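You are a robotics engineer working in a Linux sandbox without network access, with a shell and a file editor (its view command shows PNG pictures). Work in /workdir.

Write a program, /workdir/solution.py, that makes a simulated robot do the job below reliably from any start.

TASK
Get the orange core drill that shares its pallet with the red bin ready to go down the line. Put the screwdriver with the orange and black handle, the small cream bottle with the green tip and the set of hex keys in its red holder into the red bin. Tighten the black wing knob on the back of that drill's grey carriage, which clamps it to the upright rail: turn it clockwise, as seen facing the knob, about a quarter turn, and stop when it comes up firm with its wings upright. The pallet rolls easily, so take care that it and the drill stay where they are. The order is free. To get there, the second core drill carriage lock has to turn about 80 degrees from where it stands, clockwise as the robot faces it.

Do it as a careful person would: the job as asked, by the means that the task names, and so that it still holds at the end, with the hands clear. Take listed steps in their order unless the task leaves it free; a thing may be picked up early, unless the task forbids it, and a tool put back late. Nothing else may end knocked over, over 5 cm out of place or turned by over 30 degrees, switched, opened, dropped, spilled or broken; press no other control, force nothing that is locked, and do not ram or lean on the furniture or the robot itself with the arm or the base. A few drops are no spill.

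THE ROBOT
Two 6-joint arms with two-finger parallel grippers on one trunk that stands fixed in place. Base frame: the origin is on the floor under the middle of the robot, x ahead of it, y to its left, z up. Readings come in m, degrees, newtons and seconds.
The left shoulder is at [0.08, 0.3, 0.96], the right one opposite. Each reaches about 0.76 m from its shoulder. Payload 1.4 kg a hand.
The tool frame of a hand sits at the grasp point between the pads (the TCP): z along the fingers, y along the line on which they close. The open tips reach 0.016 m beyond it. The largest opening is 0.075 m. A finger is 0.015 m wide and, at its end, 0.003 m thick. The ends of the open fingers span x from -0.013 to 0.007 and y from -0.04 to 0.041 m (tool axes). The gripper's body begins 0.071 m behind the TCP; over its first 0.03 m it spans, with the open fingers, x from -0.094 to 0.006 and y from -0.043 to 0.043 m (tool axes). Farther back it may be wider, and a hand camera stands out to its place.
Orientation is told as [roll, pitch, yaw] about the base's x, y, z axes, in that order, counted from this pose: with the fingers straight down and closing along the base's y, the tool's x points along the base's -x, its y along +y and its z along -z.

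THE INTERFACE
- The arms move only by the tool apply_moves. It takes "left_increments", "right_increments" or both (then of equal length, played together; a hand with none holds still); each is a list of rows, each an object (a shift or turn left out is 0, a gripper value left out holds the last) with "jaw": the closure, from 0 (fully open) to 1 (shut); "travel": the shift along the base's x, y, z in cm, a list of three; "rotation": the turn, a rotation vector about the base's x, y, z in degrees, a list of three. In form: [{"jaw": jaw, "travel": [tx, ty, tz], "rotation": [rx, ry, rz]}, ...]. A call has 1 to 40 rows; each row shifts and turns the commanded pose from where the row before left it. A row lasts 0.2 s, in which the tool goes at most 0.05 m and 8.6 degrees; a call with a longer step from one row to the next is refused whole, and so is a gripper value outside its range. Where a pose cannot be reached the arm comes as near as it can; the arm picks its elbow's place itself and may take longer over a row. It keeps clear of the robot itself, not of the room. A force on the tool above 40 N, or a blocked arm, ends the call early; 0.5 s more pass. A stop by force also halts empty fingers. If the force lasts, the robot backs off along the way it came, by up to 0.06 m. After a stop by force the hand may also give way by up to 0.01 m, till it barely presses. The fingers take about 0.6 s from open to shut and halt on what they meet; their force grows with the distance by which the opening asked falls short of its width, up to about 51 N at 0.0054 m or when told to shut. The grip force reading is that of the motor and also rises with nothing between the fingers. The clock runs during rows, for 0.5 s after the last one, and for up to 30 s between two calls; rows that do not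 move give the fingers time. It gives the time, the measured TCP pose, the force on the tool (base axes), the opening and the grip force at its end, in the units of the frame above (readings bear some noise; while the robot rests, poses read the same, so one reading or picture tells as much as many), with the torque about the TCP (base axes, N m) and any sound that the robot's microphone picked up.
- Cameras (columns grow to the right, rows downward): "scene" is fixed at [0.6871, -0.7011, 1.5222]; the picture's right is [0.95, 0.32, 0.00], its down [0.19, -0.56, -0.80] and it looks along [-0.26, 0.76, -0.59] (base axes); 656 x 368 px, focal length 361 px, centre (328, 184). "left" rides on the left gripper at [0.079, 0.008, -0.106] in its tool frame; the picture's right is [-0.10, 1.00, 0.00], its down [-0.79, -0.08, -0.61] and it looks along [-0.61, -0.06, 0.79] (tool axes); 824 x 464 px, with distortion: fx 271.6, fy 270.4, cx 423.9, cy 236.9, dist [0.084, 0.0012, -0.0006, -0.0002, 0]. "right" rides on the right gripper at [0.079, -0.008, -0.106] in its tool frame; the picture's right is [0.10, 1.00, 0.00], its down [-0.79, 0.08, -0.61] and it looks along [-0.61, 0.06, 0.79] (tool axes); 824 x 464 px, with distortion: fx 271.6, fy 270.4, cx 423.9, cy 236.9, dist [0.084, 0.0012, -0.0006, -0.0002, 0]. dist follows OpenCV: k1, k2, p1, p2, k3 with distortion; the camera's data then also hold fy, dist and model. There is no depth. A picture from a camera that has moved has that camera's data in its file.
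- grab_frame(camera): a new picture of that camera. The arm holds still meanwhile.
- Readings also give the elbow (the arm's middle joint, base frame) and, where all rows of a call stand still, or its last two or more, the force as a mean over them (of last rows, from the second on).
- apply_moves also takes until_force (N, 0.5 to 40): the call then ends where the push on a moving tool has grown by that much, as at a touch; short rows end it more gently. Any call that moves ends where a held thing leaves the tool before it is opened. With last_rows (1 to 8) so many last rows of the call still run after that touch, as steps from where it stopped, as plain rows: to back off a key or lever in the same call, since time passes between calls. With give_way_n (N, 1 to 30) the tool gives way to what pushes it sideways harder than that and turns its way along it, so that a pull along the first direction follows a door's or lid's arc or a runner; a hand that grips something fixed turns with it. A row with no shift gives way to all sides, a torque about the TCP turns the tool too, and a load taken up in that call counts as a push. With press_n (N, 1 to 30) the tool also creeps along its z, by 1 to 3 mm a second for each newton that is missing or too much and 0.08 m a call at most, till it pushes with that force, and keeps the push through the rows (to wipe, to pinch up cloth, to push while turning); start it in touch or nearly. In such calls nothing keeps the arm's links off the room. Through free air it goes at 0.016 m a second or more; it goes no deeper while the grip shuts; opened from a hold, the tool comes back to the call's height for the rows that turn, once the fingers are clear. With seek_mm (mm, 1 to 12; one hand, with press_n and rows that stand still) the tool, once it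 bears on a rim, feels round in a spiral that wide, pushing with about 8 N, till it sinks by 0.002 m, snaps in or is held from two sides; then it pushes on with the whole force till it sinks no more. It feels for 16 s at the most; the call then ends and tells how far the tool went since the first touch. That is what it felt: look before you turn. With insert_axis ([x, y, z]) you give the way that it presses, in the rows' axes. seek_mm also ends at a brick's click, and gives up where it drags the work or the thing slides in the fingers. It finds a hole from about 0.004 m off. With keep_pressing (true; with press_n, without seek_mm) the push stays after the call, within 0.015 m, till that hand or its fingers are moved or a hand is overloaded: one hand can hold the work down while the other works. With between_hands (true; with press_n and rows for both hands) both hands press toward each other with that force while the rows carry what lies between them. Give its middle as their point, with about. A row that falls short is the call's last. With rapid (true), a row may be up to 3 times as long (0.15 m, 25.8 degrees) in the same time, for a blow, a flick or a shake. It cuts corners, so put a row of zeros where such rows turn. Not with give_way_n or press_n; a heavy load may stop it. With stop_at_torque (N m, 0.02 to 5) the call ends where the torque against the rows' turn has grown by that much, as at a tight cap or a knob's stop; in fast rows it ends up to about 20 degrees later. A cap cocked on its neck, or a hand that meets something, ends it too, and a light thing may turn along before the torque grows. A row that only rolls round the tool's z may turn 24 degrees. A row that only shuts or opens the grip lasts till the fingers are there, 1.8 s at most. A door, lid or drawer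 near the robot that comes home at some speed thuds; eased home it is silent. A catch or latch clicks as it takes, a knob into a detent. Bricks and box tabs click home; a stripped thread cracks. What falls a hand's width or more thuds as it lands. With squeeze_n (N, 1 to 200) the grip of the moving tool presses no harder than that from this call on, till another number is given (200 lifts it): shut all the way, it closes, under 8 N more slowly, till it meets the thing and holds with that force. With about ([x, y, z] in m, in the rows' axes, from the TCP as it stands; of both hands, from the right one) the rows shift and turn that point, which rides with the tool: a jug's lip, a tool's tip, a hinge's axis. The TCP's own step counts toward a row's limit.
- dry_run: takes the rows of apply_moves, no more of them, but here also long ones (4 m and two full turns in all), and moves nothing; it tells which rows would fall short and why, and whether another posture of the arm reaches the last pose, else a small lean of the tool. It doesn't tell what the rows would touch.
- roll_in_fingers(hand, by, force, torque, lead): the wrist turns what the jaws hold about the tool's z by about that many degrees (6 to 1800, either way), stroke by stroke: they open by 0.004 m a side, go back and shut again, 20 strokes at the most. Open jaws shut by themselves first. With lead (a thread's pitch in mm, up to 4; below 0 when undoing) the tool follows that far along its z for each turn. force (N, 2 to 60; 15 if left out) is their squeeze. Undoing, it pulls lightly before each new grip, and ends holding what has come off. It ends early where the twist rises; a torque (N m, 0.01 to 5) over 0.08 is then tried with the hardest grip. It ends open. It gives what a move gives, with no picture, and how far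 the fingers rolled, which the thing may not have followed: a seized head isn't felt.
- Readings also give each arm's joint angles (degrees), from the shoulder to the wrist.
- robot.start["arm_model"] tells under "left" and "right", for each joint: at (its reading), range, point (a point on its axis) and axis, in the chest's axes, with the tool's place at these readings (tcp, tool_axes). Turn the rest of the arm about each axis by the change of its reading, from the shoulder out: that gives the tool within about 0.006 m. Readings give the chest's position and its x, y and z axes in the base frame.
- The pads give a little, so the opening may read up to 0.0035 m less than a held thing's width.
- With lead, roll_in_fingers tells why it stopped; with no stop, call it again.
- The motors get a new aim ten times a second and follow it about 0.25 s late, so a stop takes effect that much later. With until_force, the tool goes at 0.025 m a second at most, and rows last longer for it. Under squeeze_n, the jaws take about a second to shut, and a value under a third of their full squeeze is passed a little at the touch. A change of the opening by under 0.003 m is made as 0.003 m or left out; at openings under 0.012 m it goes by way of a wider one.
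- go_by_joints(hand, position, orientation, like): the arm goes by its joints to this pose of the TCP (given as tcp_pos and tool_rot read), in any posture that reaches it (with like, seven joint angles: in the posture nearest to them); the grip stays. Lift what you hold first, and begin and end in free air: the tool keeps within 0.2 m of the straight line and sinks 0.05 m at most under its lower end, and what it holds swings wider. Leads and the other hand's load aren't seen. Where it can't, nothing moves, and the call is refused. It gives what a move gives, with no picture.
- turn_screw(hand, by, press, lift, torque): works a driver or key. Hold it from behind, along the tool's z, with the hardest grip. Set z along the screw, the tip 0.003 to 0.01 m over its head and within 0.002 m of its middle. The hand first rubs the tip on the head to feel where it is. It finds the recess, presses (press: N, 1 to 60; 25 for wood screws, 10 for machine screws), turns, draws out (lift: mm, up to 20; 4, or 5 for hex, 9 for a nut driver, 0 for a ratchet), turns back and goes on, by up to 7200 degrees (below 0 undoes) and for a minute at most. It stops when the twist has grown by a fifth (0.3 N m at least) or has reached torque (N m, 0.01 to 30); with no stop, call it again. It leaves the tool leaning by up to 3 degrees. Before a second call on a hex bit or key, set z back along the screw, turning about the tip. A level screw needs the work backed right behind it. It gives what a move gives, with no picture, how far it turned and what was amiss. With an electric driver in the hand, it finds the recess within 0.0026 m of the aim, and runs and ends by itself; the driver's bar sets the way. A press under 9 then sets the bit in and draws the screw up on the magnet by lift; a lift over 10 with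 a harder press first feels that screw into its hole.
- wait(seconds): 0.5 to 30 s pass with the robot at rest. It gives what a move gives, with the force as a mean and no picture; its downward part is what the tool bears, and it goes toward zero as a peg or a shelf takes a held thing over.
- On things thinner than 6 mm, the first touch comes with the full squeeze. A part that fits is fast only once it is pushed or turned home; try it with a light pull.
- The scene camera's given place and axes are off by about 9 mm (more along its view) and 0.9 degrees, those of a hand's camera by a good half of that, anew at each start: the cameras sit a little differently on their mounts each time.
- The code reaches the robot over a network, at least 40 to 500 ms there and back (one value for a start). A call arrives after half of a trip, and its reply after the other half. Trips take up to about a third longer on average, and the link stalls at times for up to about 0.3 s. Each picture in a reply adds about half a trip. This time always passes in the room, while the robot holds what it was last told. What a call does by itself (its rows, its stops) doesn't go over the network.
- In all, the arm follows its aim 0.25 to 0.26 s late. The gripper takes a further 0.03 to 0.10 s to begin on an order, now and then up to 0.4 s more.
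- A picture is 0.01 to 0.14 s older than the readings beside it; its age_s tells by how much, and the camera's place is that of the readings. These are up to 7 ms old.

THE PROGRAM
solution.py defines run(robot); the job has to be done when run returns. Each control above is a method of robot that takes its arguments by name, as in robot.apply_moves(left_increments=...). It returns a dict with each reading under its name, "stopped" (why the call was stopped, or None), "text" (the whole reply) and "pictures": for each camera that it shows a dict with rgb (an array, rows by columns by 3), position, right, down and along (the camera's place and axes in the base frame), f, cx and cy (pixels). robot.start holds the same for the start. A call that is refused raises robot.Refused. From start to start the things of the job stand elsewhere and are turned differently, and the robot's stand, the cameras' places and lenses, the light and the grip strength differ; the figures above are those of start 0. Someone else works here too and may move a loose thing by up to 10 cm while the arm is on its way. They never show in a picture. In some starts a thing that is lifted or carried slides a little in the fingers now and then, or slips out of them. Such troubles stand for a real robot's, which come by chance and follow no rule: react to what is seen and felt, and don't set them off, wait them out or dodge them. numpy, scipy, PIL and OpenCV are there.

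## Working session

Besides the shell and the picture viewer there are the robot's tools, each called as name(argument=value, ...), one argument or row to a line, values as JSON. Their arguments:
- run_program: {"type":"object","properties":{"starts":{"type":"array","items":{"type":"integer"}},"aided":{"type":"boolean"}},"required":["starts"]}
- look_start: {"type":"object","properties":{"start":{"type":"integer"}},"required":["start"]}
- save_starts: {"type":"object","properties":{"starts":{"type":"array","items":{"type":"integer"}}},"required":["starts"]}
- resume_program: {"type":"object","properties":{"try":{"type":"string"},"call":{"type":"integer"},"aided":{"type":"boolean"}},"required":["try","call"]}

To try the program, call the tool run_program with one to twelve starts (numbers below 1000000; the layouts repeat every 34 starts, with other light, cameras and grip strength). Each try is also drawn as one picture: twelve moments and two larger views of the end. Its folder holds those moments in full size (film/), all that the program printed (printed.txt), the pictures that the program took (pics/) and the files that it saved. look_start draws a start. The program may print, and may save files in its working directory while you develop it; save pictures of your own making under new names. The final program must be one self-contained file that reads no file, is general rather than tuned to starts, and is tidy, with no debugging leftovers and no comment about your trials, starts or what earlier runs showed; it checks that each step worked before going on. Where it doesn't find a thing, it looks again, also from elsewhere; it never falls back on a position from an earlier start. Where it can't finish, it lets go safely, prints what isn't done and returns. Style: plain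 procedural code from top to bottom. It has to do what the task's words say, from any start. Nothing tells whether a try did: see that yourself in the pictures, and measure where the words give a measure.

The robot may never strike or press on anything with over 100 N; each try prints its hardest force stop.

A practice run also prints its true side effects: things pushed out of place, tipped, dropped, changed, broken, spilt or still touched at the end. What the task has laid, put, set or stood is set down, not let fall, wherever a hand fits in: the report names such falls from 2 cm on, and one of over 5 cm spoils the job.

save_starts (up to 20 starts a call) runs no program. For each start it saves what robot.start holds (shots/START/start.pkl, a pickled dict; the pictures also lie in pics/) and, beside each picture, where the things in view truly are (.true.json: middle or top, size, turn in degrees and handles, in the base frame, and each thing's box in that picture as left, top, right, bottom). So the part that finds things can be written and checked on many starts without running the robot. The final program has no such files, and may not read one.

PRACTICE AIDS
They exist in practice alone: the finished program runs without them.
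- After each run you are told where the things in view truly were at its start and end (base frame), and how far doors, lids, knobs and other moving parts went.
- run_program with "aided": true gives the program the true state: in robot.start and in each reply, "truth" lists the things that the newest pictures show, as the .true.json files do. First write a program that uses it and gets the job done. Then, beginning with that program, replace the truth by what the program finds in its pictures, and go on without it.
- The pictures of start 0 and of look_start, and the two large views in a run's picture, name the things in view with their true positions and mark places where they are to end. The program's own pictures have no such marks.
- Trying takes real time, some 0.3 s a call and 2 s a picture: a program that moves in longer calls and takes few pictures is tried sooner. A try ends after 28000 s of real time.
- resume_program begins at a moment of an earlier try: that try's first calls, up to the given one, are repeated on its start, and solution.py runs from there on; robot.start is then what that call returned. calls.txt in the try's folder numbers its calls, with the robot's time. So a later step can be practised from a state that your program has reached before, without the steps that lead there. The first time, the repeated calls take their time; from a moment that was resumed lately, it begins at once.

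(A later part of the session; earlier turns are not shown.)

```bash
cd /workdir && cat src/10_geometry* src/20_things* src/40_planning*
```

```text
"""Puts the screwdriver, the hex keys and the bottle into the red bin, and tightens the wing knob.

The arms' readings are some degrees off, so the program first calibrates them by matching the
texture of the pallet's mat between its pictures. Things are found by fitting painted shapes to
those pictures. Each thing is then gripped, carried and set down, by way of a second place on the
pallet where one hand can't do it all. Lengths are in m and angles in radians; a pose is a 4 x 4
matrix, and most functions take a stack of poses as well as a single one.
"""
from collections import Counter
from contextlib import suppress
from functools import cache
from types import SimpleNamespace

import cv2
import numpy as np
from numpy.linalg import inv, norm
from scipy.spatial.transform import Rotation

X, Y, Z = np.eye(3)
DEG = np.pi / 180
rng = np.random.default_rng(0)


# ---------------------------------------------------------------- poses

def turn(vector):
    """The rotation matrix of a rotation vector."""
    vector = np.array(vector, float)
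    return Rotation.from_rotvec(vector.reshape(-1, 3)).as_matrix().reshape(vector.shape + (3,))


def about(axis, angle):
    return turn(np.multiply.outer(angle, axis))


def frame(position=(0, 0, 0), axes=np.eye(3)):
    position = np.asarray(position, float)
    pose = np.zeros(np.broadcast_shapes(position.shape[:-1], axes.shape[:-2]) + (4, 4))
    pose[..., :3, :3], pose[..., :3, 3], pose[..., 3, 3] = axes, position, 1
    return pose


def nudged(pose, step):
    """The pose shifted by step[:3] and turned about its own origin by step[3:]."""
    return frame(pose[..., :3, 3] + step[..., :3], turn(step[..., 3:]) @ pose[..., :3, :3])


def difference(new, old):
    """The step that nudges old onto new."""
    axes = new[..., :3, :3] @ old[..., :3, :3].swapaxes(-1, -2)
    spin = Rotation.from_matrix(axes.reshape(-1, 3, 3)).as_rotvec().reshape(axes.shape[:-1])
    return np.concatenate([new[..., :3, 3] - old[..., :3, 3], spin], -1)


def placed(pose, points):
    """Points of the pose's own frame, in the frame around it."""
    return points @ pose[..., :3, :3].swapaxes(-1, -2) + pose[..., None, :3, 3]


def unit(vector):
    return vector / np.maximum(norm(vector, axis=-1, keepdims=True), 1e-9)


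def swing(old, new):
    """The shortest turn that takes the direction old to new."""
    angle = np.arccos(np.clip((unit(old) * unit(new)).sum(-1, keepdims=True), -1, 1))
    return turn(unit(np.cross(old, new)) * angle)


def hand_axes(heading, tilt, roll=0.0):
    """The tool's axes with the fingers tilted from straight down toward a heading."""
    return about(Z, heading) @ about(Y, np.pi - tilt) @ about(Z, roll)


# ---------------------------------------------------------------- the arms

HANDS = {"left": 1, "right": -1}
SHOULDER, UPPER_ARM, WRIST = 0.02, 0.264, 0.074
FOREARM = np.array([-0.06, 0, 0.245])
WRIST_TO_TCP = np.array([0.044, 0, 0.1663])
STRAIGHT_ELBOW = np.arctan2(-FOREARM[0], FOREARM[2])
LOWEST = np.array([-148, -88, 26, -88, -88, -118]) * DEG
HIGHEST = np.array([148, 118, 175, 88, 88, 118]) * DEG
FULL_OPENING = 0.075
PARKED = (25, 10, 105, 45, 0, 0)

# What may be amiss with an arm: six joint offsets, then the shift and turn of its camera's
# mount and of its base. These are their usual sizes, and that of the play in each picture.
FLAW_SIZE = np.r_[np.array([0.5, 0.8, 0.5, 2.3, 2.0, 2.3]) * DEG,
                  [0.005] * 3, [0.5 * DEG] * 3, [0.006] * 3, [0.8 * DEG] * 3]
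PLAY_SIZE = 0.12 * DEG
NO_FLAWS = np.zeros(18)


def mirrored(hand, degrees):
    """Joint angles given in degrees for the left arm, for either arm."""
    return np.array(degrees) * DEG * np.where([1, 0, 0, 0, 1, 1], HANDS[hand], 1)


def arm_base(hand, flaws):
    middle = np.array([0.5, 0, 0.75])
    return nudged(frame(middle), flaws[..., 12:]) @ frame([0.06, 0.3 * HANDS[hand], 0.96] - middle)


def arm_frames(hand, flaws, joints):
    """The poses of the elbow, the wrist and the tool at these joint readings."""
    a = np.moveaxis(joints + flaws[..., :6], -1, 0)
    shoulder = (arm_base(hand, flaws) @ frame(axes=about(Z, a[0]))
                @ frame(SHOULDER * X, about(Y, a[1])))
    elbow = shoulder @ frame(UPPER_ARM * Z, about(Y, a[2]))
    wrist = elbow @ frame(FOREARM, about(Y, a[3]))
    tool = wrist @ frame(WRIST * Z, about(X, a[4]) @ about(Z, a[5])) @ frame(WRIST_TO_TCP)
    return elbow, wrist, tool


def tool_pose(hand, flaws, joints):
    return arm_frames(hand, flaws, joints)[2]


def joints_for(hand, flaws, tool):
    """The joint readings that put the tool there, or as near as a nearly straight elbow gets it."""
    hub = inv(arm_base(hand, flaws)) @ tool @ frame(-WRIST_TO_TCP)
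    x, y, z = np.moveaxis(hub[..., :3, 3], -1, 0)
    heading = np.arctan2(y, x)
    axes = about(Z, -heading) @ hub[..., :3, :3]
    pitch = np.arctan2(axes[..., 0, 2], axes[..., 2, 2]) % (2 * np.pi)
    sideways = np.arcsin(np.clip(-axes[..., 1, 2], -1, 1))
    roll = np.arctan2(axes[..., 1, 0], axes[..., 1, 1])
    out, up = np.hypot(x, y) - SHOULDER - WRIST * np.sin(pitch), z - WRIST * np.cos(pitch)
    fore = norm(FOREARM)
    bend = np.arccos(np.clip((out**2 + up**2 - UPPER_ARM**2 - fore**2) / (2 * UPPER_ARM * fore), -1, 0.984))
    lift = np.arctan2(out, up) - np.arctan2(fore * np.sin(bend), UPPER_ARM + fore * np.cos(bend))
    elbow = bend + STRAIGHT_ELBOW
    return np.stack([heading, lift, elbow, pitch - lift - elbow, sideways, roll], -1) - flaws[:6]


# One finger's edges as seen from its pad, and balls (x, y, z, radius) that cover the rest.
FINGER = np.array([[x, y, z] for z, back, thick in (
    (16, -9, 3), (8, -14, 4), (0, -20, 5.5), (-8, -25, 7), (-16, -32, 9.5), (-25, -40, 13), (-34, -49, 17),
    (-43, -58, 21), (-52, -68, 24), (-62, -78, 24), (-71, -88, 24))
    for x, y in ((6, 0), (6, thick), (back / 2, thick * 0.8), (back, 2))]) / 1000
PALM = np.array([[x, y, -0.081, 0.02] for x in (-0.076, -0.044, -0.012) for y in (-0.028, 0, 0.028)]
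                + [[-0.044, 0, z, 0.036] for z in (-0.115, -0.14, -0.17)]
                + [[x, 0, -0.122, 0.009] for x in (0.0, 0.018, 0.036, 0.054, 0.07)]
                + [[0.088, 0, -0.117, 0.022]])
WRIST_BALLS = np.array([[0, 0, 0, 0.048], [-0.03, 0, 0.035, 0.035], [-0.065, 0, 0.07, 0.042]])
FOREARM_BALLS = np.array([[0, 0, 0, 0.055]] + [[-0.06, 0, z, 0.04] for z in (0.06, 0.12, 0.18)])
ARM_RADII = np.r_[np.zeros(2 * len(FINGER)), PALM[:, 3], WRIST_BALLS[:, 3], FOREARM_BALLS[:, 3]]


def finger_points(opening):
    """Both fingers' edges in the tool's frame."""
    finger = FINGER + np.multiply.outer(np.asarray(opening) / 2, Y)[..., None, :]
    return np.concatenate([finger, finger * [1, -1, 1]], -2)


def arm_points(hand, flaws, joints, opening):
    """The middles of the balls of ARM_RADII."""
    elbow, wrist, tool = arm_frames(hand, flaws, joints)
    return np.concatenate([placed(tool, finger_points(opening)), placed(tool, PALM[:, :3]),
                           placed(wrist, WRIST_BALLS[:, :3]), placed(elbow, FOREARM_BALLS[:, :3])], -2)


# ---------------------------------------------------------------- the things

MAT_Z = 0.72
BIN_SIZE = np.array([0.2, 0.14, 0.07])
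BIN_WALL = 0.003
BIN_ROOM = BIN_SIZE[:2] / 2 - BIN_WALL
KNOB_HEIGHT = 0.374
TO_PUT_AWAY = ("screwdriver", "hex keys", "bottle")

# What a pixel can look like, and how much better than the bare mat each paint (a row) explains that.
# The first three paints only hide what is behind them, and tell nothing about where a thing is.
MURKY, DARK, GREY, PALE, RED, ORANGE, YELLOW, GREEN, TEAL, BLUE, UNSEEN = range(11)
PLAIN, LABEL, CLUTTER, PLASTIC, KEYS, HANDLE, RUBBER, STEEL, CREAM, NOZZLE, CASTING, BLACK = range(12)
AGREEMENT = np.float32([
    [0, 0.0, 0.0, 0.0, 0.0, 0.0, 0.0, 0.0, 0.0, 0.0, 0],
    [0, 0.0, 1.0, 1.0, 1.0, 0.5, 0.5, 0.0, 0.0, 0.5, 0],
    [0, 0.0, 0.7, 0.9, 0.2, 0.7, 0.7, 0.2, 0.5, 0.7, 0],
    [0, -1.0, -0.8, -0.1, 1.0, 0.0, -0.1, -0.3, -0.7, -0.3, 0],
    [0, -0.6, 0.0, 0.7, -0.3, 0.7, 1.0, 0.8, 0.3, 1.0, 0],
    [0, -0.8, -0.5, 0.5, -0.2, 1.0, 0.7, -0.2, -0.7, -0.3, 0],
    [0, 0.0, 0.1, 0.0, -0.2, -0.3, -0.3, -0.1, -0.3, -0.3, 0],
    [0, -0.2, 0.7, 1.0, 0.8, 0.2, 0.0, -0.2, -0.2, 0.0, 0],
    [0, -1.0, 0.4, 1.0, -0.5, 0.6, 0.6, -0.3, -0.7, -0.3, 0],
    [0, -0.2, -0.8, -0.5, -0.8, -0.8, -0.5, 1.0, 0.3, -0.8, 0],
    [0, -0.5, 0.8, 1.0, 0.0, 0.0, 0.0, -0.1, -0.7, 0.3, 0],
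    [0, 1.0, 0.2, -1.0, -1.0, -1.0, -1.0, -1.0, -1.0, -1.0, 0]])


def block(paint, middle, size, is_round=False):
    """A part of a thing, given in mm: a box, or the cylinder along x that fits into it."""
    return SimpleNamespace(paint=paint, middle=np.float32(middle) / 1000, half=np.float32(size) / 2000,
                           is_round=is_round)


def rod(paint, start, end, radius):
    return block(paint, ((start + end) / 2, 0, 0), (end - start, 2 * radius, 2 * radius), True)


# Each thing's long axis is its x. The drill's origin is on the mat under the knob.
# cue: the paint and the colours to seek it by; rests: the ways it can lie; span: where along x to
# grip it; lean: how far a grip may well lean about x; squeeze and weight: in newtons.
LYING, STANDING, ON_ANY_SIDE = np.eye(3), about(Y, -np.pi / 2), about(X, np.arange(4) * np.pi / 2)
THINGS = {
    "bin": SimpleNamespace(
        parts=[block(PLASTIC, (0, 0, -33.5), (200, 140, 3))]
        + [block(PLASTIC, (98.5 * side, 0, 0), (3, 140, 70)) for side in (-1, 1)]
        + [block(PLASTIC, (0, 68.5 * side, 0), (200, 3, 70)) for side in (-1, 1)]
        + [block(LABEL, (100 * side, 0, 0), (1, 110, 32)) for side in (-1, 1)],
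        cue=(PLASTIC, [RED]), rests=[LYING]),
    "drill": SimpleNamespace(
        parts=[block(CLUTTER, (118, 0, 18), (192, 158, 36)), block(CASTING, (118, 0, 37), (192, 158, 2)),
               block(CLUTTER, (58, 0, 64), (62, 62, 52)), block(CASTING, (58, 0, 185), (46, 50, 190)),
               block(CLUTTER, (58, 0, 640), (46, 50, 340)), block(CLUTTER, (92, 12, 374), (140, 110, 190)),
               block(CLUTTER, (230, 0, 400), (220, 160, 480))]
        + [block(CLUTTER, (x, y, 57), (22, 22, 38)) for x in (34, 202) for y in (-66, 66)],
        cue=(CASTING, [GREY, PALE]), rests=[LYING]),
    "knob": SimpleNamespace(
        parts=[block(BLACK, (0, 0, 0), (16, 36, 6)), rod(BLACK, 8, 20, 3)], cue=(BLACK, [DARK])),
    "bottle": SimpleNamespace(
        parts=[rod(CREAM, -62.5, 17, 19), rod(CREAM, 17, 22, 15.5), rod(CREAM, 22, 28, 11),
               rod(NOZZLE, 28, 39, 7), rod(NOZZLE, 39, 51, 5.5), rod(NOZZLE, 51, 62.5, 4)],
        cue=(NOZZLE, [GREEN]), rests=[STANDING, LYING], span=(-0.03, 0.008), lean=25 * DEG,
        squeeze=25, weight=0.5),
    "hex keys": SimpleNamespace(
        parts=[block(PLASTIC, (0, 16 * side, 0), (105, 4, 28)) for side in (-1, 1)]
        + [block(KEYS, (-11, -6, 8), (72, 14, 7)), block(KEYS, (-19, 7, 8), (56, 12, 6)),
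           block(KEYS, (-41, 0, 2), (14, 26, 15)), block(STEEL, (40, 0, 0), (4, 28, 4)),
           block(PLAIN, (-2, 0, -5), (64, 28, 17))],
        cue=(KEYS, [ORANGE, YELLOW, BLUE, PALE]), rests=ON_ANY_SIDE, span=(-0.042, 0.042), lean=9 * DEG,
        squeeze=40, weight=2.0),
    "screwdriver": SimpleNamespace(
        parts=[rod(HANDLE, -102, -96, 10.5), rod(HANDLE, -96, -81, 15.3), rod(RUBBER, -81, -45, 15.8),
               rod(RUBBER, -45, -25, 14), rod(HANDLE, -25, 1, 13), rod(STEEL, 1, 89, 3),
               rod(RUBBER, 89, 102, 2.5),
               rod(PLAIN, 102, 109, 2.5)],  # Spare room for the tip, which would stay on a rim that it met.
        cue=(HANDLE, [ORANGE]), rests=[LYING], span=(-0.085, -0.012), lean=25 * DEG,
        squeeze=40, weight=0.8),
}


def surface(name, step):
    """Points about a step apart on a thing's parts, and the paint of each."""
    points, paints = [], []
    for part in THINGS[name].parts:
        x, y, z = (np.linspace(-half, half, int(2 * half / step) + 2) for half in part.half)
        if part.is_round:
            angles = np.linspace(0, 2 * np.pi, 4 * len(y) - 4, endpoint=False)
            rim = part.half[1] * np.c_[np.cos(angles), np.sin(angles)]
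        else:
            rim = [(a, b) for a in y for b in z if a in y[[0, -1]] or b in z[[0, -1]]]
        points += [part.middle + (along, *across) for along in x for across in rim]
        paints += [part.paint] * (len(x) * len(rim))
    return np.array(points), np.array(paints)


OUTLINE = {name: surface(name, 0.014 if name in TO_PUT_AWAY else 0.03)[0] for name in THINGS}


def extent(name, axes):
    """The lowest and highest coordinates of a thing about its origin, turned so."""
    lows, highs = [], []
    for part in THINGS[name].parts:
        reach = np.abs(axes) * part.half
        reach = reach[..., 0] + norm(reach[..., 1:], 2 if part.is_round else 1, axis=-1)
        lows.append(axes @ part.middle - reach)
        highs.append(axes @ part.middle + reach)
    return np.min(lows, 0), np.max(highs, 0)


def underside(name, pose):
    """The height of a thing's lowest point."""
    return pose[..., 2, 3] + extent(name, pose[..., :3, :3])[0][..., 2]


def body_of(name, pose):
    """The middle of the part by which a thing is gripped, which is also about where its weight is."""
    return pose[..., :3, 3] + np.mean(getattr(THINGS[name], "span", 0)) * pose[..., :3, 0]


def heading_of(pose):
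    return np.arctan2(pose[1, 0], pose[0, 0])


def at_rest(name, pose, rest, floor=MAT_Z):
    """A thing's pose when it rests in one of its ways, under this pose and headed like it."""
    return frame([*pose[:2, 3], floor - extent(name, rest)[0][2]], about(Z, heading_of(pose)) @ rest)


def solids(name, pose):
    return [(pose @ frame(part.middle), part.half, part.is_round) for part in THINGS[name].parts]


def distance(points, boxes):
    """How far each point is from the nearest solid."""
    flat = np.float32(points.reshape(-1, 3).T)
    nearest = np.ones(flat.shape[1], np.float32)
    for pose, half, is_round in boxes:
        back, half = np.float32(inv(pose)), np.float32(half)
        inside = np.abs(back[:3, :3] @ flat + back[:3, 3:])
        if is_round:
            inside = np.array([inside[0], np.sqrt(inside[1]**2 + inside[2]**2)])
        nearest = np.minimum(nearest, (np.maximum(inside - half[:len(inside), None], 0)**2).sum(0))
    return np.sqrt(nearest).reshape(points.shape[:-1])


def cast(parts, pose, eye, ways, margin=0.0):
    """How far along each ray (a column of ways) the parts are first met, and the paint there."""
    back = np.float32(inv(pose))
    origin = back[..., :3, :3] @ np.float32(eye)[:, None] + back[..., :3, 3:]
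    ways = back[..., :3, :3] @ ways + np.float32(1e-9)
    per_metre, across = 1 / ways, (ways[..., 1:, :]**2).sum(-2)
    depth, paint = np.full(across.shape, np.inf, np.float32), np.zeros(across.shape, np.uint8)
    for part in parts:
        start, half, flat = origin - part.middle[:, None], part.half + margin, 1 if part.is_round else 3
        middle = -start[..., :flat, :] * per_metre[..., :flat, :]
        through = half[:flat, None] * np.abs(per_metre[..., :flat, :])
< truncated lines 320-379 >


def tightness(margin, ample, least):
    """The cost of having only this margin."""
    too_small = UNUSABLE + 20 * (least - margin) / ample
    return np.where(margin > least, (ample / np.maximum(margin, least))**2, too_small)


def joint_cost(joints):
    margin = np.minimum(joints - LOWEST, HIGHEST - joints) * [1, 1, 0.35, 1, 1, 1]
    return tightness(margin.min(-1), 7 * DEG, 2.5 * DEG)


def arm_clearance(job, hand, joints, opening, boxes):
    """How near the arm comes to the solids or the mat; the fingers may come close to the mat."""
    points = arm_points(hand, job.flaws[hand], joints, opening)
    over_mat = points[..., 2] - MAT_Z + np.where(ARM_RADII > 0, -0.004, 0.012)
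    return (np.minimum(distance(points, boxes), over_mat) - ARM_RADII).min(-1)


def raised(tool, height):
    """The tool lifted, at first in the plane of its pads so that they slide off what is between them."""
    across = tool[..., :3, 1]
    return frame(Z * height - across * across[..., 2:] * np.minimum(height, 0.03)) @ tool


def visit_cost(job, hand, tools, openings, boxes, cost, tries):
    """The given costs plus that of coming down to each tool pose; only the most hopeful are tried."""
    low = joints_for(hand, job.flaws[hand], tools)
    high = joints_for(hand, job.flaws[hand], raised(tools, HOVER))
    cost = cost + np.maximum(joint_cost(low), joint_cost(high))
    tried = np.argsort(cost + rng.uniform(0, 4, len(cost)))[:tries]
    room = np.minimum(arm_clearance(job, hand, low[tried], openings[tried], boxes),
                      arm_clearance(job, hand, high[tried], openings[tried], boxes) - 0.006)
    short = norm((tool_pose(hand, job.flaws[hand], low[tried]) - tools[tried])[:, :3, 3], axis=1)
    total = np.full(len(cost), np.inf)
    total[tried] = cost[tried] + tightness(room, 0.008, 0.002) + short / 0.0003
    return total


def any_choices(count):
    return rng.uniform(-1, 1, (count, 6))


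def subset(options, index):
    return SimpleNamespace(**{key: values[index] for key, values in vars(options).items()})


def fittest(options, count):
    """The cheapest options, with a little chance mixed in for variety."""
    return subset(options, np.argsort(options.cost + rng.uniform(0, 2, len(options.cost)))[:count])


def polish(rate, choices, costs, generations=14):
    """The cheapest row of choices that breeding from the best of these comes to, and its cost."""
    for _ in range(generations):
        best = np.argsort(costs)[:20]
        parents = choices[rng.choice(best, (3, 120))]
        noise = rng.normal(size=parents[0].shape) * (rng.random(parents[0].shape) < 0.4)
        children = np.clip(parents[0] + (parents[1] - parents[2]) * rng.uniform(-1, 0.7, (120, 1)).clip(0)
                           + noise * 0.3 * 0.05**rng.random((120, 1)), -1, 1)
        choices, costs = np.r_[choices[best], children], np.r_[costs[best], rate(children)]
    return choices[[costs.argmin()]], costs.min()


def seated(name, in_hand):
    """Where a thing lies in the tool's frame once the shutting fingers have squared and centred it."""
    axis = in_hand[..., :3, 0]
    along = -(in_hand[..., :3, 3] * axis).sum(-1, keepdims=True)
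    pinched = (in_hand[..., :3, 3] + along * axis) * [1, 0, 1]
    square = unit(axis * [1, 0, 1])
    axes = swing(axis, square) @ in_hand[..., :3, :3]
    if name == "hex keys":
        roll = np.arctan2(axes[..., 1, 2], axes[..., 1, 1])
        axes = axes @ about(X, (roll + np.pi / 4) % (np.pi / 2) - np.pi / 4)
    return frame(pinched - along * square, axes)


def make_grips(name, pose, choices):
    """Ways to grip a thing that lies so: its pose in the tool's frame, its width and the opening."""
    along, tilt, side, skew, lean, gap = choices.T
    axis, standing = pose[:3, 0], pose[2, 0] > 0.7
    along, tilt = np.interp(along, (-1, 1), THINGS[name].span), (10 + 62 * tilt) * DEG
    skew, lean = DEG * np.array([45 * skew**3, 30 * lean**3]) * (not standing)
    heading = heading_of(pose)
    axes = (about(Z, np.pi * side if standing else heading + np.pi * (side > 0) + skew)
            @ about(X, lean) @ about(Y, np.pi - tilt))
    low, high = extent(name, (swing(axis, Z) if standing else about(Z, -heading)) @ pose[:3, :3])
    width = np.full(len(choices), high[1] - low[1])
    opening = np.minimum(width + 0.026 + 0.013 * gap, FULL_OPENING)
    tools = frame(pose[:3, 3] + np.outer(along, axis) + 0.003 * axes[..., 0], axes)
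    rise = np.maximum(underside(name, pose) + 0.003 - placed(tools, finger_points(opening))[..., 2].min(-1), 0)
    tools, own = raised(tools, rise[:, None]), solids(name, pose)
    room = np.minimum(distance(placed(tools, finger_points(opening)), own).min(-1),
                      (distance(placed(tools, PALM[:, :3]), own) - PALM[:, 3]).min(-1))
    awry = (skew / (14 * DEG))**2 + (lean / THINGS[name].lean)**2
    cost = tightness(room, 0.007, 0.003) + awry + (rise / 0.009)**4 + (tilt / (80 * DEG))**2 + choices[:, 0]**2
    return SimpleNamespace(choices=choices, grip=inv(tools) @ pose, width=width, opening=opening, awry=awry,
                           cost=cost)


def make_picks(job, hand, name, choices, without=()):
    """Grips on a thing where it lies, with the cost of taking it so included."""
    pose = job.pose[name]
    grips, boxes = make_grips(name, pose, choices), obstacles(job, hand, [name, *without], over_bin(job, pose))
    grips.cost = visit_cost(job, hand, pose @ inv(grips.grip), grips.opening, boxes, grips.cost, 1000)
    return grips


def make_spots(job, name, goal, choices):
    """Poses in which to let a thing go, in the bin or on the pallet, at rest or very near it."""
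    yaw, pitch, roll, drop = choices[:, 2:].T
    lying = goal.rest[2, 0] < 0.7
    tipped = about(Y, 20 * DEG * pitch**3 * lying) @ about(X, 25 * DEG * roll**3 * lying)
    axes = about(Z, 1.1 * np.pi * yaw) @ tipped @ goal.rest
    low, high = extent(name, axes)
    height = 0.0015 - low[:, 2] + 0.035 * np.maximum(drop, 0)**2 * (lying and goal.into_bin)
    slack = (BIN_ROOM if goal.into_bin else FREE_HALF) - (high - low)[:, :2] / 2
    off = choices[:, :2] * np.maximum(slack - 0.004, 0)
    floor = (job.pose["bin"] @ frame((BIN_WALL - BIN_SIZE[2] / 2) * Z) if goal.into_bin
             else job.pose["drill"] @ frame([*FREE_MIDDLE, 0]))
    poses = floor @ frame(np.c_[off - (high + low)[:, :2] / 2, height], axes)
    fall = height + extent(name, goal.rest)[0][2]
    cost = (fall / 0.009)**2 + 8 * (fall > 0.017) + (name == "bottle" and lying) * 6
    if goal.into_bin:
        cost += tightness((slack - np.abs(off)).min(-1), 0.009, 0.002)
        for other in (job.pose.keys() & TO_PUT_AWAY) - {name}:
            # A lying thing may come to rest on another.
            sunk = frame(-0.009 * Z * lying) @ job.pose[other]
            cost += tightness(gap_between(name, poses, other, sunk), 0.005, 0.001) if over_bin(job, sunk) else 0
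    else:
        room = distance(placed(poses, OUTLINE[name]), obstacles(job, "left", [name])).min(-1)
        cost += tightness(room, 0.02, 0.01) + (fall / 0.006)**2 + goal.outlook(poses)
    return SimpleNamespace(choices=choices, pose=poses, cost=cost)


def gap_between(name, poses, other, its_pose):
    """How near a thing at each pose comes to another."""
    return np.minimum(distance(placed(poses, OUTLINE[name]), solids(other, its_pose)).min(-1),
                      distance(placed(inv(poses) @ its_pose, OUTLINE[other]), solids(name, frame())).min(-1))


def move_cost(job, hand, name, goal, grips, spots, tries=1500):
    """The cost of each grip and spot, and of setting the thing down so."""
    cost = grips.cost + spots.cost + 3 * goal.into_bin * grips.awry
    return visit_cost(job, hand, spots.pose @ inv(seated(name, grips.grip)), grips.width + 2 * RELEASE_GAP,
                      obstacles(job, hand, [name], goal.into_bin), cost, tries)


def pairs_of(grips, spots, count=12000):
    return rng.integers(len(grips.cost), size=count), rng.integers(len(spots.cost), size=count)


def best_move(job, name, picks, goal):
    """The cheapest hand, grip and spot that get a thing to a goal."""
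    plans, spots = [], fittest(make_spots(job, name, goal, any_choices(4000)), 800)
    for hand, grips in picks.items():
        i, j = pairs_of(grips, spots)
        choices, cost = polish(
            lambda rows: move_cost(job, hand, name, goal, make_picks(job, hand, name, rows[:, :6]),
                                   make_spots(job, name, goal, rows[:, 6:])),
            np.c_[grips.choices[i], spots.choices[j]],
            move_cost(job, hand, name, goal, subset(grips, i), subset(spots, j)))
        grip = subset(make_grips(name, job.pose[name], choices[:, :6]), 0)
        spot = make_spots(job, name, goal, choices[:, 6:]).pose[0]
        plans.append(SimpleNamespace(
            name=name, hand=hand, goal=goal, grip=grip.grip, width=grip.width, opening=grip.opening, cost=cost,
            choices=choices[0, 6:], spot=spot, release=spot @ inv(seated(name, grip.grip)), blocked=[]))
    return cheapest(plans)


def cheapest(plans):
    return min(plans, key=lambda plan: plan.cost, default=SimpleNamespace(cost=np.inf))


def possible_picks(job, name, without=()):
    """For each hand that can take a thing, its best grips."""
    picks = {}
    for hand in HANDS:
        grips = make_picks(job, hand, name, any_choices(4000), without)
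        if grips.cost.min() > 12:
            choices, _ = polish(lambda rows: make_picks(job, hand, name, rows, without).cost,
                                grips.choices, grips.cost, 30)
            noise = 0.1 * any_choices(600) * np.linspace(0, 1, 600)[:, None]
            grips = make_picks(job, hand, name, np.clip(choices + noise, -1, 1), without)
        if grips.cost.min() < UNUSABLE:
            picks[hand] = fittest(grips, min(400, (grips.cost < UNUSABLE).sum()))
    return picks


def resting(name, pose):
    """The ways to set a thing down that now lies so: its axes, with its length along x or upright."""
    axes = about(Z, -heading_of(pose)) @ pose[:3, :3]
    flat = max(ON_ANY_SIDE, key=lambda rest: (rest * axes).sum())
    if name != "hex keys":
        flat = swing(axes[:, 0], X) @ axes
    return [STANDING] * (name == "bottle") + [flat] * int(axes[2, 0] < 0.7)


def bin_goal(rest):
    return SimpleNamespace(into_bin=True, rest=rest)


def pallet_goal(rest, outlook=lambda poses: 0):
    """A place on the pallet; the outlook is the cost of going on from each pose."""
    return SimpleNamespace(into_bin=False, rest=rest, outlook=outlook)


def relay_goal(job, name, rest):
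    """A place on the pallet from which the thing is easy to get into the bin, or else nearer to it."""
    inside = fittest(make_spots(job, name, bin_goal(rest), any_choices(4000)), 800)
    spots = fittest(make_spots(job, name, pallet_goal(rest), any_choices(1500) * [1, 1, 1, 0, 0, 0]), 500)
    onward = np.full(len(spots.cost), np.inf)
    for hand in HANDS:
        grips = fittest(make_grips(name, frame(axes=rest), any_choices(1500)), 800)
        i, j = pairs_of(grips, inside)
        grips = subset(grips, i)
        grips.cost = move_cost(job, hand, name, bin_goal(rest), grips, subset(inside, j))
        grips = fittest(grips, 40)
        i, j = pairs_of(grips, spots)
        np.minimum.at(onward, j, visit_cost(job, hand, spots.pose[j] @ inv(grips.grip)[i], grips.opening[i],
                                            obstacles(job, hand, [name]), grips.cost[i], 3000))

    def outlook(poses):
        off = sum((((poses[:, None] - spots.pose)[..., :2, column] / scale)**2).sum(-1)
                  for column, scale in ((0, 0.2), (3, 0.025)))
        to_bin = norm((poses - job.pose["bin"])[:, :2, 3], axis=1)
        return np.minimum((0.7 * onward + off).min(1), 30 + 50 * to_bin)
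    return pallet_goal(rest, outlook)


def aside_goal(job, name, away_from):
    """A place on the pallet well away from another thing, and toward the bin."""
    def outlook(poses):
        apart = distance(poses[:, :3, 3], solids(away_from, job.pose[away_from]))
        near_bin = distance(poses[:, :3, 3], solids("bin", job.pose["bin"]))
        return tightness(apart, 0.12, 0.06) + tightness(near_bin, 0.05, 0.02) + 5 * near_bin
    return pallet_goal(resting(name, job.pose[name])[0], outlook)


def plan_toward_bin(job, name, picks):
    """The best way to put a thing into the bin, or else to a spot from which that can be done."""
    rests = resting(name, job.pose[name])
    direct = cheapest([best_move(job, name, picks, bin_goal(rest)) for rest in rests])
    reluctance = RELAY_COST * (1 + 2 * job.relays[name])
    if direct.cost < 7 + reluctance or not picks:
        return direct
    relay = best_move(job, name, picks, relay_goal(job, name, rests[0]))
    return relay if relay.cost + reluctance < direct.cost else direct


def least_cost(picks):
    return min([grips.cost.min() for grips in picks.values()], default=UNUSABLE)


def plan_to_make_room(job, name, pick_cost, others):
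    """A way to put aside another thing that makes this one hard to take, or None."""
    for other in others:
        if job.relays[other] < 3 and least_cost(possible_picks(job, name, [other])) < pick_cost - 5:
            aside = best_move(job, other, possible_picks(job, other), aside_goal(job, other, name))
            if aside.cost < min(pick_cost + 3, 25):
                return aside
    return None


def plan_next(job, to_do):
    """The next thing to move, and how. The long screwdriver goes in first and the tall bottle last."""
    for name in to_do:
        picks = possible_picks(job, name)
        others = [other for other in to_do if other != name and least_cost(picks) > 8]
        plan = plan_to_make_room(job, name, least_cost(picks), others) or plan_toward_bin(job, name, picks)
        if plan.cost < UNUSABLE:
            return plan
    raise Setback("no way to move the next thing was found")


def refit_spot(job, plan, goal):
    """Fits the plan's spot anew to how the thing now lies in the fingers; whether there is a usable one."""
    boxes = obstacles(job, plan.hand, [plan.name], goal.into_bin)

    def rate(rows):
        spots = make_spots(job, plan.name, goal, rows)
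        change = difference(spots.pose, plan.spot)
        cost = spots.cost + np.minimum(((change / np.repeat([0.03, 0.4], 3))**2).sum(1), 5)
        for spot in plan.blocked:
            cost += 8 * (norm((spots.pose - spot)[:, :2, 3], axis=1) < 0.025)
        openings = np.full(len(rows), plan.width + 2 * RELEASE_GAP)
        return visit_cost(job, plan.hand, spots.pose @ inv(job.grip), openings, boxes, cost, 600)
    choices = np.r_[[plan.choices], any_choices(2500)]
    choices, plan.cost = polish(rate, choices, rate(choices))
    if plan.cost < UNUSABLE:
        plan.goal, plan.choices, plan.spot = goal, choices[0], make_spots(job, plan.name, goal, choices).pose[0]
        plan.release = plan.spot @ inv(job.grip)
    return plan.cost < UNUSABLE
```

```bash
cd /workdir && cat src/50_moving*
```

```text
# ---------------------------------------------------------------- moving and looking

# How far each joint stays behind its aim by friction, and the torque that turns it by a radian.
FRICTION = np.array([0.28, 0.85, 0.4, 0.25, 0.35, 0.33]) * DEG
JOINT_STIFFNESS = np.array([80, 80, 80, 10, 10, 10])


class Setback(Exception):
    """A step didn't work; the job goes on from a fresh look."""


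def read_tool(reply, hand):
    axes = Rotation.from_euler("xyz", reply[hand + "_tool_rot"], degrees=True).as_matrix()
    return frame(reply[hand + "_tcp_pos"], axes * [-1, 1, -1])


def note_readings(job, reply):
    for hand in HANDS:
        job.joints[hand] = joints_for(hand, NO_FLAWS, read_tool(reply, hand))
        job.opening[hand] = reply[hand + "_grip_width"]
    job.readings = reply
    if job.held:
        job.pose[job.held] = tool_now(job, job.holder) @ job.grip


def send(job, hand, rows, **options):
    """Runs rows on one arm; why they were stopped, or None."""
    try:
        reply = job.robot.apply_moves(**{hand + "_increments": rows}, **options)
    except job.robot.Refused as refusal:
        raise Setback(f"a move was refused: {refusal}") from refusal
    note_readings(job, reply)
    if reply["stopped"]:
        job.aim[hand], job.sag[hand] = job.joints[hand], np.zeros(6)
    if reply["stopped"] or "out of reach" in reply["text"]:
        job.unsure.add(hand)
    return reply["stopped"]


def reset_aim(job, hand):
    """Makes an arm's present pose its aim, from which rows count; a stop leaves that aim unknown."""
    job.unsure.discard(hand)
    with suppress(job.robot.Refused):
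        reply = job.robot.go_by_joints(
            hand=hand, position=list(job.readings[hand + "_tcp_pos"]),
            orientation=list(job.readings[hand + "_tool_rot"]), like=list(job.readings[hand + "_joint angles"]))
        job.aim[hand], job.sag[hand] = joints_for(hand, NO_FLAWS, read_tool(job.readings, hand)), np.zeros(6)
        note_readings(job, reply)


def rows_along(hand, aims, pace):
    """Even rows along a line of joint aims, and the aim at the end of each."""
    dense = np.vstack([np.linspace(a, b, 12, endpoint=False) for a, b in zip(aims, aims[1:])] + [aims[-1]])
    tools = tool_pose(hand, NO_FLAWS, dense)
    steps = difference(tools[1:], tools[:-1])
    lengths = np.maximum(norm(steps[:, :3], axis=1) / 0.042, norm(steps[:, 3:], axis=1) / (7.5 * DEG))
    along = np.r_[0, np.cumsum(lengths + 1e-9)]
    marks = np.linspace(0, along[-1], int(along[-1] / pace) + 2)
    ends = np.transpose([np.interp(marks, along, joint) for joint in dense.T])
    tools = tool_pose(hand, NO_FLAWS, ends)
    return [{"travel": (100 * step[:3]).tolist(), "rotation": (step[3:] / DEG).tolist()}
            for step in difference(tools[1:], tools[:-1])], ends[1:]


def sag(job, hand, joints):
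    """How far the weight of what a hand carries turns each joint."""
    if hand != job.holder:
        return np.zeros(6)
    heights = body_of(job.held, tool_pose(hand, NO_FLAWS, joints + 0.001 * np.eye(7, 6, -1)) @ job.grip)[:, 2]
    return THINGS[job.held].weight * (heights[0] - heights[1:]) / 0.001 / JOINT_STIFFNESS


def drive(job, hand, path, pace=1.0, friction=FRICTION, **options):
    """Leads an arm through joint waypoints, making up for friction and sag; why it was stopped, or None."""
    aims, last = [job.aim[hand]], job.joints[hand]
    lead = job.aim[hand] + job.sag[hand] - last
    for joints in path:
        lead = np.where(np.abs(joints - last) > 0.08 * DEG, friction * np.sign(joints - last), lead)
        job.sag[hand] = sag(job, hand, joints)
        aims += [last + lead - sag(job, hand, last), joints + lead - job.sag[hand]]
        last = joints
    rows, ends = rows_along(hand, aims, pace)
    for first in range(0, len(rows), 39):
        job.aim[hand] = ends[first:first + 39][-1]
        stopped = send(job, hand, rows[first:first + 39] + [{}], **options)
        if stopped:
            return stopped
    return None


def has_slipped(job):
    return bool(job.held) and job.opening[job.holder] < 0.015


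def move(job, hand, path, pace=1.0, friction=FRICTION):
    """Drives an arm, and gives the step up if it is stopped or loses what it holds."""
    stopped = drive(job, hand, path, pace, friction)
    if has_slipped(job):
        raise Setback(f"the {job.held} slipped out")
    if stopped:
        raise Setback(f"the {hand} arm was stopped")


def line_to(job, hand, tool):
    """Joint waypoints that take the tool straight to a pose, as far as the joints allow."""
    start = tool_now(job, hand)
    step = difference(tool, start)
    shares = np.linspace(0, 1, int(norm(step[:3]) / 0.02 + norm(step[3:]) / 0.15) + 2)[1:]
    path = joints_for(hand, job.flaws[hand], nudged(start, np.outer(shares, step)))
    return np.clip(path, LOWEST - 2 * DEG, HIGHEST + DEG)


def glide(job, hand, tool, pace=0.4, corrections=0):
    """Moves the tool straight to a pose, and then makes up for what it falls short."""
    job.way_out.setdefault(hand, tool_now(job, hand)[:3, 3])
    path = line_to(job, hand, tool)
    move(job, hand, path, pace)
    for _ in range(corrections):
        error = difference(tool, tool_now(job, hand))
        if norm(error[:3]) + 0.1 * norm(error[3:]) < 0.0022:
            break
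        lead = (job.aim[hand] + job.sag[hand] - job.joints[hand]) * np.sign(path[-1] - job.joints[hand])
        move(job, hand, path[-1:], pace, np.clip(lead, 0.8 * FRICTION, 1.8 * FRICTION))


def way_clearance(job, hand, joints, boxes):
    """How near the arm and what it holds come to the solids."""
    room = arm_clearance(job, hand, joints, job.opening[hand], boxes)
    if hand == job.holder:
        load = placed(tool_pose(hand, job.flaws[hand], joints) @ job.grip, OUTLINE[job.held])
        room = np.minimum(room, np.minimum(distance(load, boxes), load[..., 2] - MAT_Z).min(-1))
    return room


def travel(job, hand, goal):
    """Takes an arm to these joints by the shortest of some ways that keep well clear of everything."""
    job.way_out.pop(hand, None)
    if hand in job.unsure:
        reset_aim(job, hand)
    start, boxes = job.joints[hand], obstacles(job, hand) + [WHERE_THINGS_MAY_BE] * bool(job.lost - {"knob"})
    if np.abs(goal - start).max() < 1.5 * DEG:
        return
    ends = way_clearance(job, hand, np.array([start, goal]), boxes)
    bends = np.array([start + (goal - start) * share for share in (1 / 3, 2 / 3)])
    best, spread = None, np.array([15, 15, 15, 15, 12, 20]) * DEG
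    for count in (1, 120, 120, 120, 120):
        detours = rng.normal(size=(count, 2, 6)) * 0.7 + rng.normal(size=(count, 1, 6)) * 0.7
        detours *= spread * rng.random((count, 1, 1)) * (np.arange(count) > 0)[:, None, None]
        vias = np.clip(bends + detours, LOWEST + 3 * DEG, HIGHEST - 3 * DEG)
        corners = np.concatenate([np.tile(start, (count, 1, 1)), vias, np.tile(goal, (count, 1, 1))], 1)
        joints = np.linspace(corners[:, :-1], corners[:, 1:], 10, axis=2)
        lengths = norm(np.diff(corners, axis=1) * [1, 1, 1, 0.6, 0.5, 0.3], axis=2)
        room = way_clearance(job, hand, joints, boxes)
        costs = (lengths * (1 + np.mean((np.maximum(0.04 - room, 0) / 0.01)**2, 2))).sum(1)
        costs += 1e3 * np.maximum(min(0.015, ends.min() - 0.001) - room.min((1, 2)), 0)
        best = costs.argmin()
        bends = vias[best]
        if room[best].min() > 0.04:
            break
    if room[best].min() < min(0.004, ends.min() - 0.004):
        raise Setback(f"the {hand} arm has no clear way")
    move(job, hand, [*bends, goal], 0.8 if job.held else 1.0)


def park(job, hand):
    travel(job, hand, mirrored(hand, PARKED))


def set_opening(job, hand, opening, squeeze=200):
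    if opening == 0 or abs(opening - job.opening[hand]) > 0.003:
        send(job, hand, [{"jaw": float(np.clip(1 - opening / FULL_OPENING, 0, 1))}], squeeze_n=squeeze)


def snap(job, hand):
    view = add_view(job, hand, job.robot.grab_frame(camera=hand)["pictures"][hand])
    job.joints[hand] = view.joints
    return view


def look(job, hand):
    """Takes a picture, and brings the calibration and all loose things up to date with it."""
    view = snap(job, hand)
    link_view(job, len(job.views) - 1, 8, 6)
    calibrate(job, 2)
    if job.held:
        job.pose[job.held] = tool_now(job, job.holder) @ job.grip
        follow(job, job.held, view)
        job.grip = inv(tool_now(job, job.holder)) @ job.pose[job.held]
    contents = {name: inv(job.pose["bin"]) @ job.pose[name] for name in TO_PUT_AWAY if in_bin(job, name)}
    for name in ("bin", *TO_PUT_AWAY[::-1]):
        if name in contents:
            job.pose[name] = job.pose["bin"] @ contents[name]
        if name not in job.lost and name != job.held:
            follow(job, name, view)
    return view
```

```bash
cd /workdir && cat src/60_job*
```

```text
# ---------------------------------------------------------------- getting to know the pallet

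# Joint angles for views down on the pallet and ahead to the drill, all short of it and above the things.
LOOKING_DOWN = ((-15, 18, 88, 77, -9, 69), (-34, 29, 61, 63, -31, 39), (-38, 35, 54, 66, -1, 82),
                (-27, 30, 81, 74, 1, -51), (-21, 19, 70, 63, 9, -84))
LOOKING_AHEAD = ((-10, 13, 120, -17, 38, -79), (-3, 9, 145, -40, 25, -75))


def begin(robot):
    """All that is known about the job, as it stands at the start."""
    job = SimpleNamespace(
        robot=robot, joints={}, opening={}, unsure=set(), way_out={},
        mount={}, fit={}, flaws={}, calibrated=False,
        views=[], mat_colour=dict.fromkeys(HANDS, np.full(3, 0.2)),
        pose={}, lost=set(THINGS), doubts=Counter(), relays=Counter(),
        held=None, holder=None, grip=None, plan=None)
    note_readings(job, robot.start)
    job.aim, job.sag = dict(job.joints), dict.fromkeys(HANDS, np.zeros(6))
    for hand in HANDS:
        picture = robot.start["pictures"][hand]
        job.mount[hand] = inv(read_tool(robot.start, hand)) @ read_camera(picture)
        job.fit[hand], job.flaws[hand] = NO_FLAWS, NO_FLAWS
        add_view(job, hand, picture)
    return job


def go_to_lookout(job, hand, degrees):
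    """Takes an arm to these joint angles, with its fingers shut so that they hide little."""
    park(job, other_hand(hand))
    travel(job, hand, mirrored(hand, degrees))
    if hand != job.holder and job.opening[hand] > 0.003:
        set_opening(job, hand, 0, 20)


def survey(job):
    """Looks over the pallet with both hands, calibrates the arms, and finds the things."""
    drive(job, "right", [mirrored("right", PARKED)])
    for hand in HANDS:
        for degrees in LOOKING_DOWN + LOOKING_AHEAD:
            try:
                go_to_lookout(job, hand, degrees)
                snap(job, hand)
            except Setback as setback:
                recover(job, setback)
    for reach in (20, 5):
        for index in range(len(job.views)):
            link_view(job, index, reach, 8)
        calibrate(job, 5)
    job.calibrated = True
    seek_lost(job, job.views)


def seek_lost(job, views):
    """Seeks the bin, then the drill near it, and then all else near the drill."""
    for name in ("bin", "drill", "knob", *reversed(TO_PUT_AWAY)):
        usable = [view for view in views if name != "knob" or faces_knob(job, view)]
        if name in job.lost and search(job, name, usable) and name == "knob":
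            job.pose["drill"][:2, 3] = job.pose["knob"][:2, 3]
        if name in job.lost & {"bin", "drill"}:
            return


def faces_knob(job, view):
    return unit(job.pose["drill"][:3, 3] + KNOB_HEIGHT * Z - view.camera[:3, 3])[0] > 0.7


def look_around(job, wanted):
    """If any of the wanted things is lost, seeks it in new views from all sides, taken with the empty hands."""
    if job.lost & wanted:
        views = []
        for hand in sorted(HANDS.keys() - {job.holder}):
            for degrees in LOOKING_DOWN + LOOKING_AHEAD * bool(job.lost & wanted & {"drill", "knob"}):
                go_to_lookout(job, hand, degrees + rng.uniform(-3, 3, 6))
                views.append(look(job, hand))
        seek_lost(job, views)


def recover(job, setback):
    """Takes each hand back to where it last stood in free air."""
    print(f"Trying again: {setback}.")
    if has_slipped(job):
        job.lost.add(job.held)
        job.held = job.holder = None
    for hand, position in job.way_out.items():
        drive(job, hand, line_to(job, hand, frame(position, tool_now(job, hand)[:3, :3])), 0.4)
    job.way_out.clear()


# ---------------------------------------------------------------- the knob

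KNOB_OPENING = 0.036
FIRM = 0.35
# The wings' angles at which the torque is felt.
TWIST_STAGES = np.r_[25, 50, 75:112:4] * DEG


def wing_angle(job):
    """How far the knob's wings are turned clockwise from level."""
    return np.arctan2(job.pose["knob"][2, 1], job.pose["knob"][1, 1])


def knob_tool(job, back=0.0, onward=0.0):
    """The tool's pose for pinching the knob's wings, drawn back along its stem or turned on with it."""
    axes = about(X, onward) @ hand_axes(0, np.pi / 2, -np.pi / 2)
    return job.pose["knob"] @ frame(-(0.006 + back) * X, axes) @ frame(0.004 * X)


def look_at_knob(job, hand):
    """Brings the knob's place and angle up to date from close by."""
    if not follow(job, "knob", look(job, hand)):
        job.lost.add("knob")
        raise Setback("the knob wasn't seen where it should be")
    job.pose["drill"][:2, 3] = job.pose["knob"][:2, 3]


def reach_for_knob(job):
    """Brings the open fingers of the hand that can best turn the knob around its wings."""
    way = knob_tool(job, 0, np.linspace(-wing_angle(job), 105 * DEG - wing_angle(job), 6))
    hand = min(HANDS, key=lambda hand: joint_cost(joints_for(hand, job.flaws[hand], way)).max())
    park(job, other_hand(hand))
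    set_opening(job, hand, KNOB_OPENING)
    travel(job, hand, joints_for(hand, job.flaws[hand], knob_tool(job, 0.08)))
    for back in (0.035, 0.0):
        look_at_knob(job, hand)
        glide(job, hand, knob_tool(job, back), 0.35, 2)
    return hand


def twist_knob(job, hand):
    """Pinches the wings, turns them clockwise and lets go; whether they came up firm near upright."""
    set_opening(job, hand, 0, 35)
    start, turned, firm = wing_angle(job), 0.0, False
    for stage in TWIST_STAGES[TWIST_STAGES > min(start, np.pi / 2)]:
        if firm or not 0.003 < job.opening[hand] < 0.016:
            break
        arc = knob_tool(job, 0, np.linspace(turned, stage - start, 5)[1:])
        stopped = drive(job, hand, joints_for(hand, job.flaws[hand], arc), 0.4, stop_at_torque=2 * FIRM)
        turned, firm = stage - start, bool(stopped) or -job.readings[hand + "_torque"][0] > FIRM
    set_opening(job, hand, KNOB_OPENING)
    job.pose["knob"] = job.pose["knob"] @ frame(axes=about(X, min(turned, np.pi / 2 - start)))
    glide(job, hand, tool_now(job, hand) @ frame(-0.06 * Z))
    return firm and start + turned > 85 * DEG


def tighten_knob(job):
    """Whether the knob was turned until it came up firm with its wings upright."""
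    firm = False
    for _ in range(7):
        try:
            look_around(job, {"knob"})
            if "knob" in job.lost:
                continue
            if firm and wing_angle(job) > 82 * DEG:
                return True
            hand = reach_for_knob(job)
            firm = twist_knob(job, hand)
            look_at_knob(job, hand)
        except Setback as setback:
            recover(job, setback)
    return False


# ---------------------------------------------------------------- putting things away

def look_for_changes(job, hand):
    """Looks again, and gives the step up if something has been moved or is gone."""
    known = {"bin", *still_out(job)} - job.lost
    look(job, hand)
    if known & job.lost:
        raise Setback(f"the place of the {min(known & job.lost)} has changed")


def pick_up(job, plan):
    """Comes down on the thing with two more looks at it, grips it, checks the grip and lifts it."""
    name, hand = plan.name, plan.hand
    park(job, other_hand(hand))
    set_opening(job, hand, plan.opening)
    travel(job, hand, joints_for(hand, job.flaws[hand], raised(job.pose[name] @ inv(plan.grip), HOVER)))
    for height in (0.04, 0.0):
        look_for_changes(job, hand)
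        tool = job.pose[name] @ inv(plan.grip)
        joints = joints_for(hand, job.flaws[hand], tool)
        if np.any(joints < LOWEST) or np.any(joints > HIGHEST):
            raise Setback(f"the {name} can't be reached that way")
        glide(job, hand, raised(tool, height), 0.35, 2 * (height == 0))
    set_opening(job, hand, 0, THINGS[name].squeeze)
    if abs(job.opening[hand] - plan.width) > 0.009:
        set_opening(job, hand, plan.opening)
        job.lost.add(name)
        raise Setback(f"the fingers missed the {name}")
    job.held, job.holder, job.grip = name, hand, seated(name, inv(tool_now(job, hand)) @ job.pose[name])
    glide(job, hand, frame(HOVER * Z) @ tool_now(job, hand), 0.5)


def over_spot(plan, height):
    return frame(height * Z) @ plan.release


def carry(job, plan):
    """Brings the thing over its spot, which is fitted to what is seen from there."""
    hand = plan.hand
    for _ in range(5):
        travel(job, hand, joints_for(hand, job.flaws[hand], over_spot(plan, HOVER)))
        look(job, hand)
        if "bin" in job.lost:
            raise Setback("the place of the bin has changed")
        if not (refit_spot(job, plan, plan.goal) or refit_spot(job, plan, pallet_goal(plan.goal.rest))):
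            break
        step = difference(over_spot(plan, HOVER), tool_now(job, hand))
        if norm(step[:3]) + 0.1 * norm(step[3:]) < 0.035:
            return
    raise Setback(f"no spot for the {plan.name} was found")


def set_down(job, plan):
    """Lowers the thing, lets what is under it take its weight, and lets go."""
    name, hand = plan.name, plan.hand
    glide(job, hand, over_spot(plan, 0.075), 0.35, 2)
    glide(job, hand, over_spot(plan, 0), 0.25, 1)
    if (tool_now(job, hand) - over_spot(plan, 0))[2, 3] > min(0.014 + 0.008 * len(plan.blocked), 0.035):
        plan.blocked.append(plan.spot)
        raise Setback(f"something was in the way of the {name}")
    job.held = job.holder = None
    move(job, hand, [job.joints[hand]])
    floor = MAT_Z + BIN_WALL * plan.goal.into_bin
    job.pose[name] = at_rest(name, tool_now(job, hand) @ job.grip, plan.goal.rest, floor)
    set_opening(job, hand, job.opening[hand] + 2 * RELEASE_GAP + 0.001)
    glide(job, hand, raised(tool_now(job, hand), 0.03))
    glide(job, hand, frame((HOVER - 0.03) * Z) @ tool_now(job, hand), 0.7)
    job.relays[name] += not plan.goal.into_bin
    look(job, hand)


def still_out(job):
    return [name for name in TO_PUT_AWAY if not in_bin(job, name)]


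def move_one_thing(job):
    """Makes one pick and place, or finishes the one that was begun."""
    look_around(job, {"bin"} if job.held else {"bin", "drill", *TO_PUT_AWAY})
    if job.lost & {"bin", "drill"}:
        raise Setback("the bin or the drill wasn't found")
    if not job.held:
        job.plan = plan_next(job, [name for name in still_out(job) if name not in job.lost])
        pick_up(job, job.plan)
    carry(job, job.plan)
    set_down(job, job.plan)


def put_things_away(job):
    """Goes on until all is in the bin, or the same setback keeps coming up."""
    setbacks = Counter()
    for _ in range(50):
        if not still_out(job) or max(setbacks.values(), default=0) == 7:
            return
        try:
            move_one_thing(job)
            setbacks.clear()
        except Setback as setback:
            setbacks[str(setback)] += 1
            recover(job, setback)


def withdraw(job):
    """Sets down whatever is still held, right where it is, and parks the arms."""
    if job.held:
        hand, height = job.holder, underside(job.held, job.pose[job.held]) - MAT_Z
        drive(job, hand, line_to(job, hand, frame(-height * Z) @ tool_now(job, hand)), 0.3, until_force=10)
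        job.held = job.holder = None
        set_opening(job, hand, job.opening[hand] + 2 * RELEASE_GAP)
        drive(job, hand, line_to(job, hand, raised(tool_now(job, hand), HOVER)), 0.4)
    for hand in HANDS:
        park(job, hand)


def run(robot):
    job, knob_is_tight = begin(robot), False
    try:
        survey(job)
        knob_is_tight = tighten_knob(job)
        put_things_away(job)
        withdraw(job)
    except Setback as setback:
        print(f"Stopping here: {setback}.")
    for name in still_out(job):
        print(f"Not done: putting the {name} into the bin.")
    if not knob_is_tight:
        print("Not done: tightening the knob.")
```

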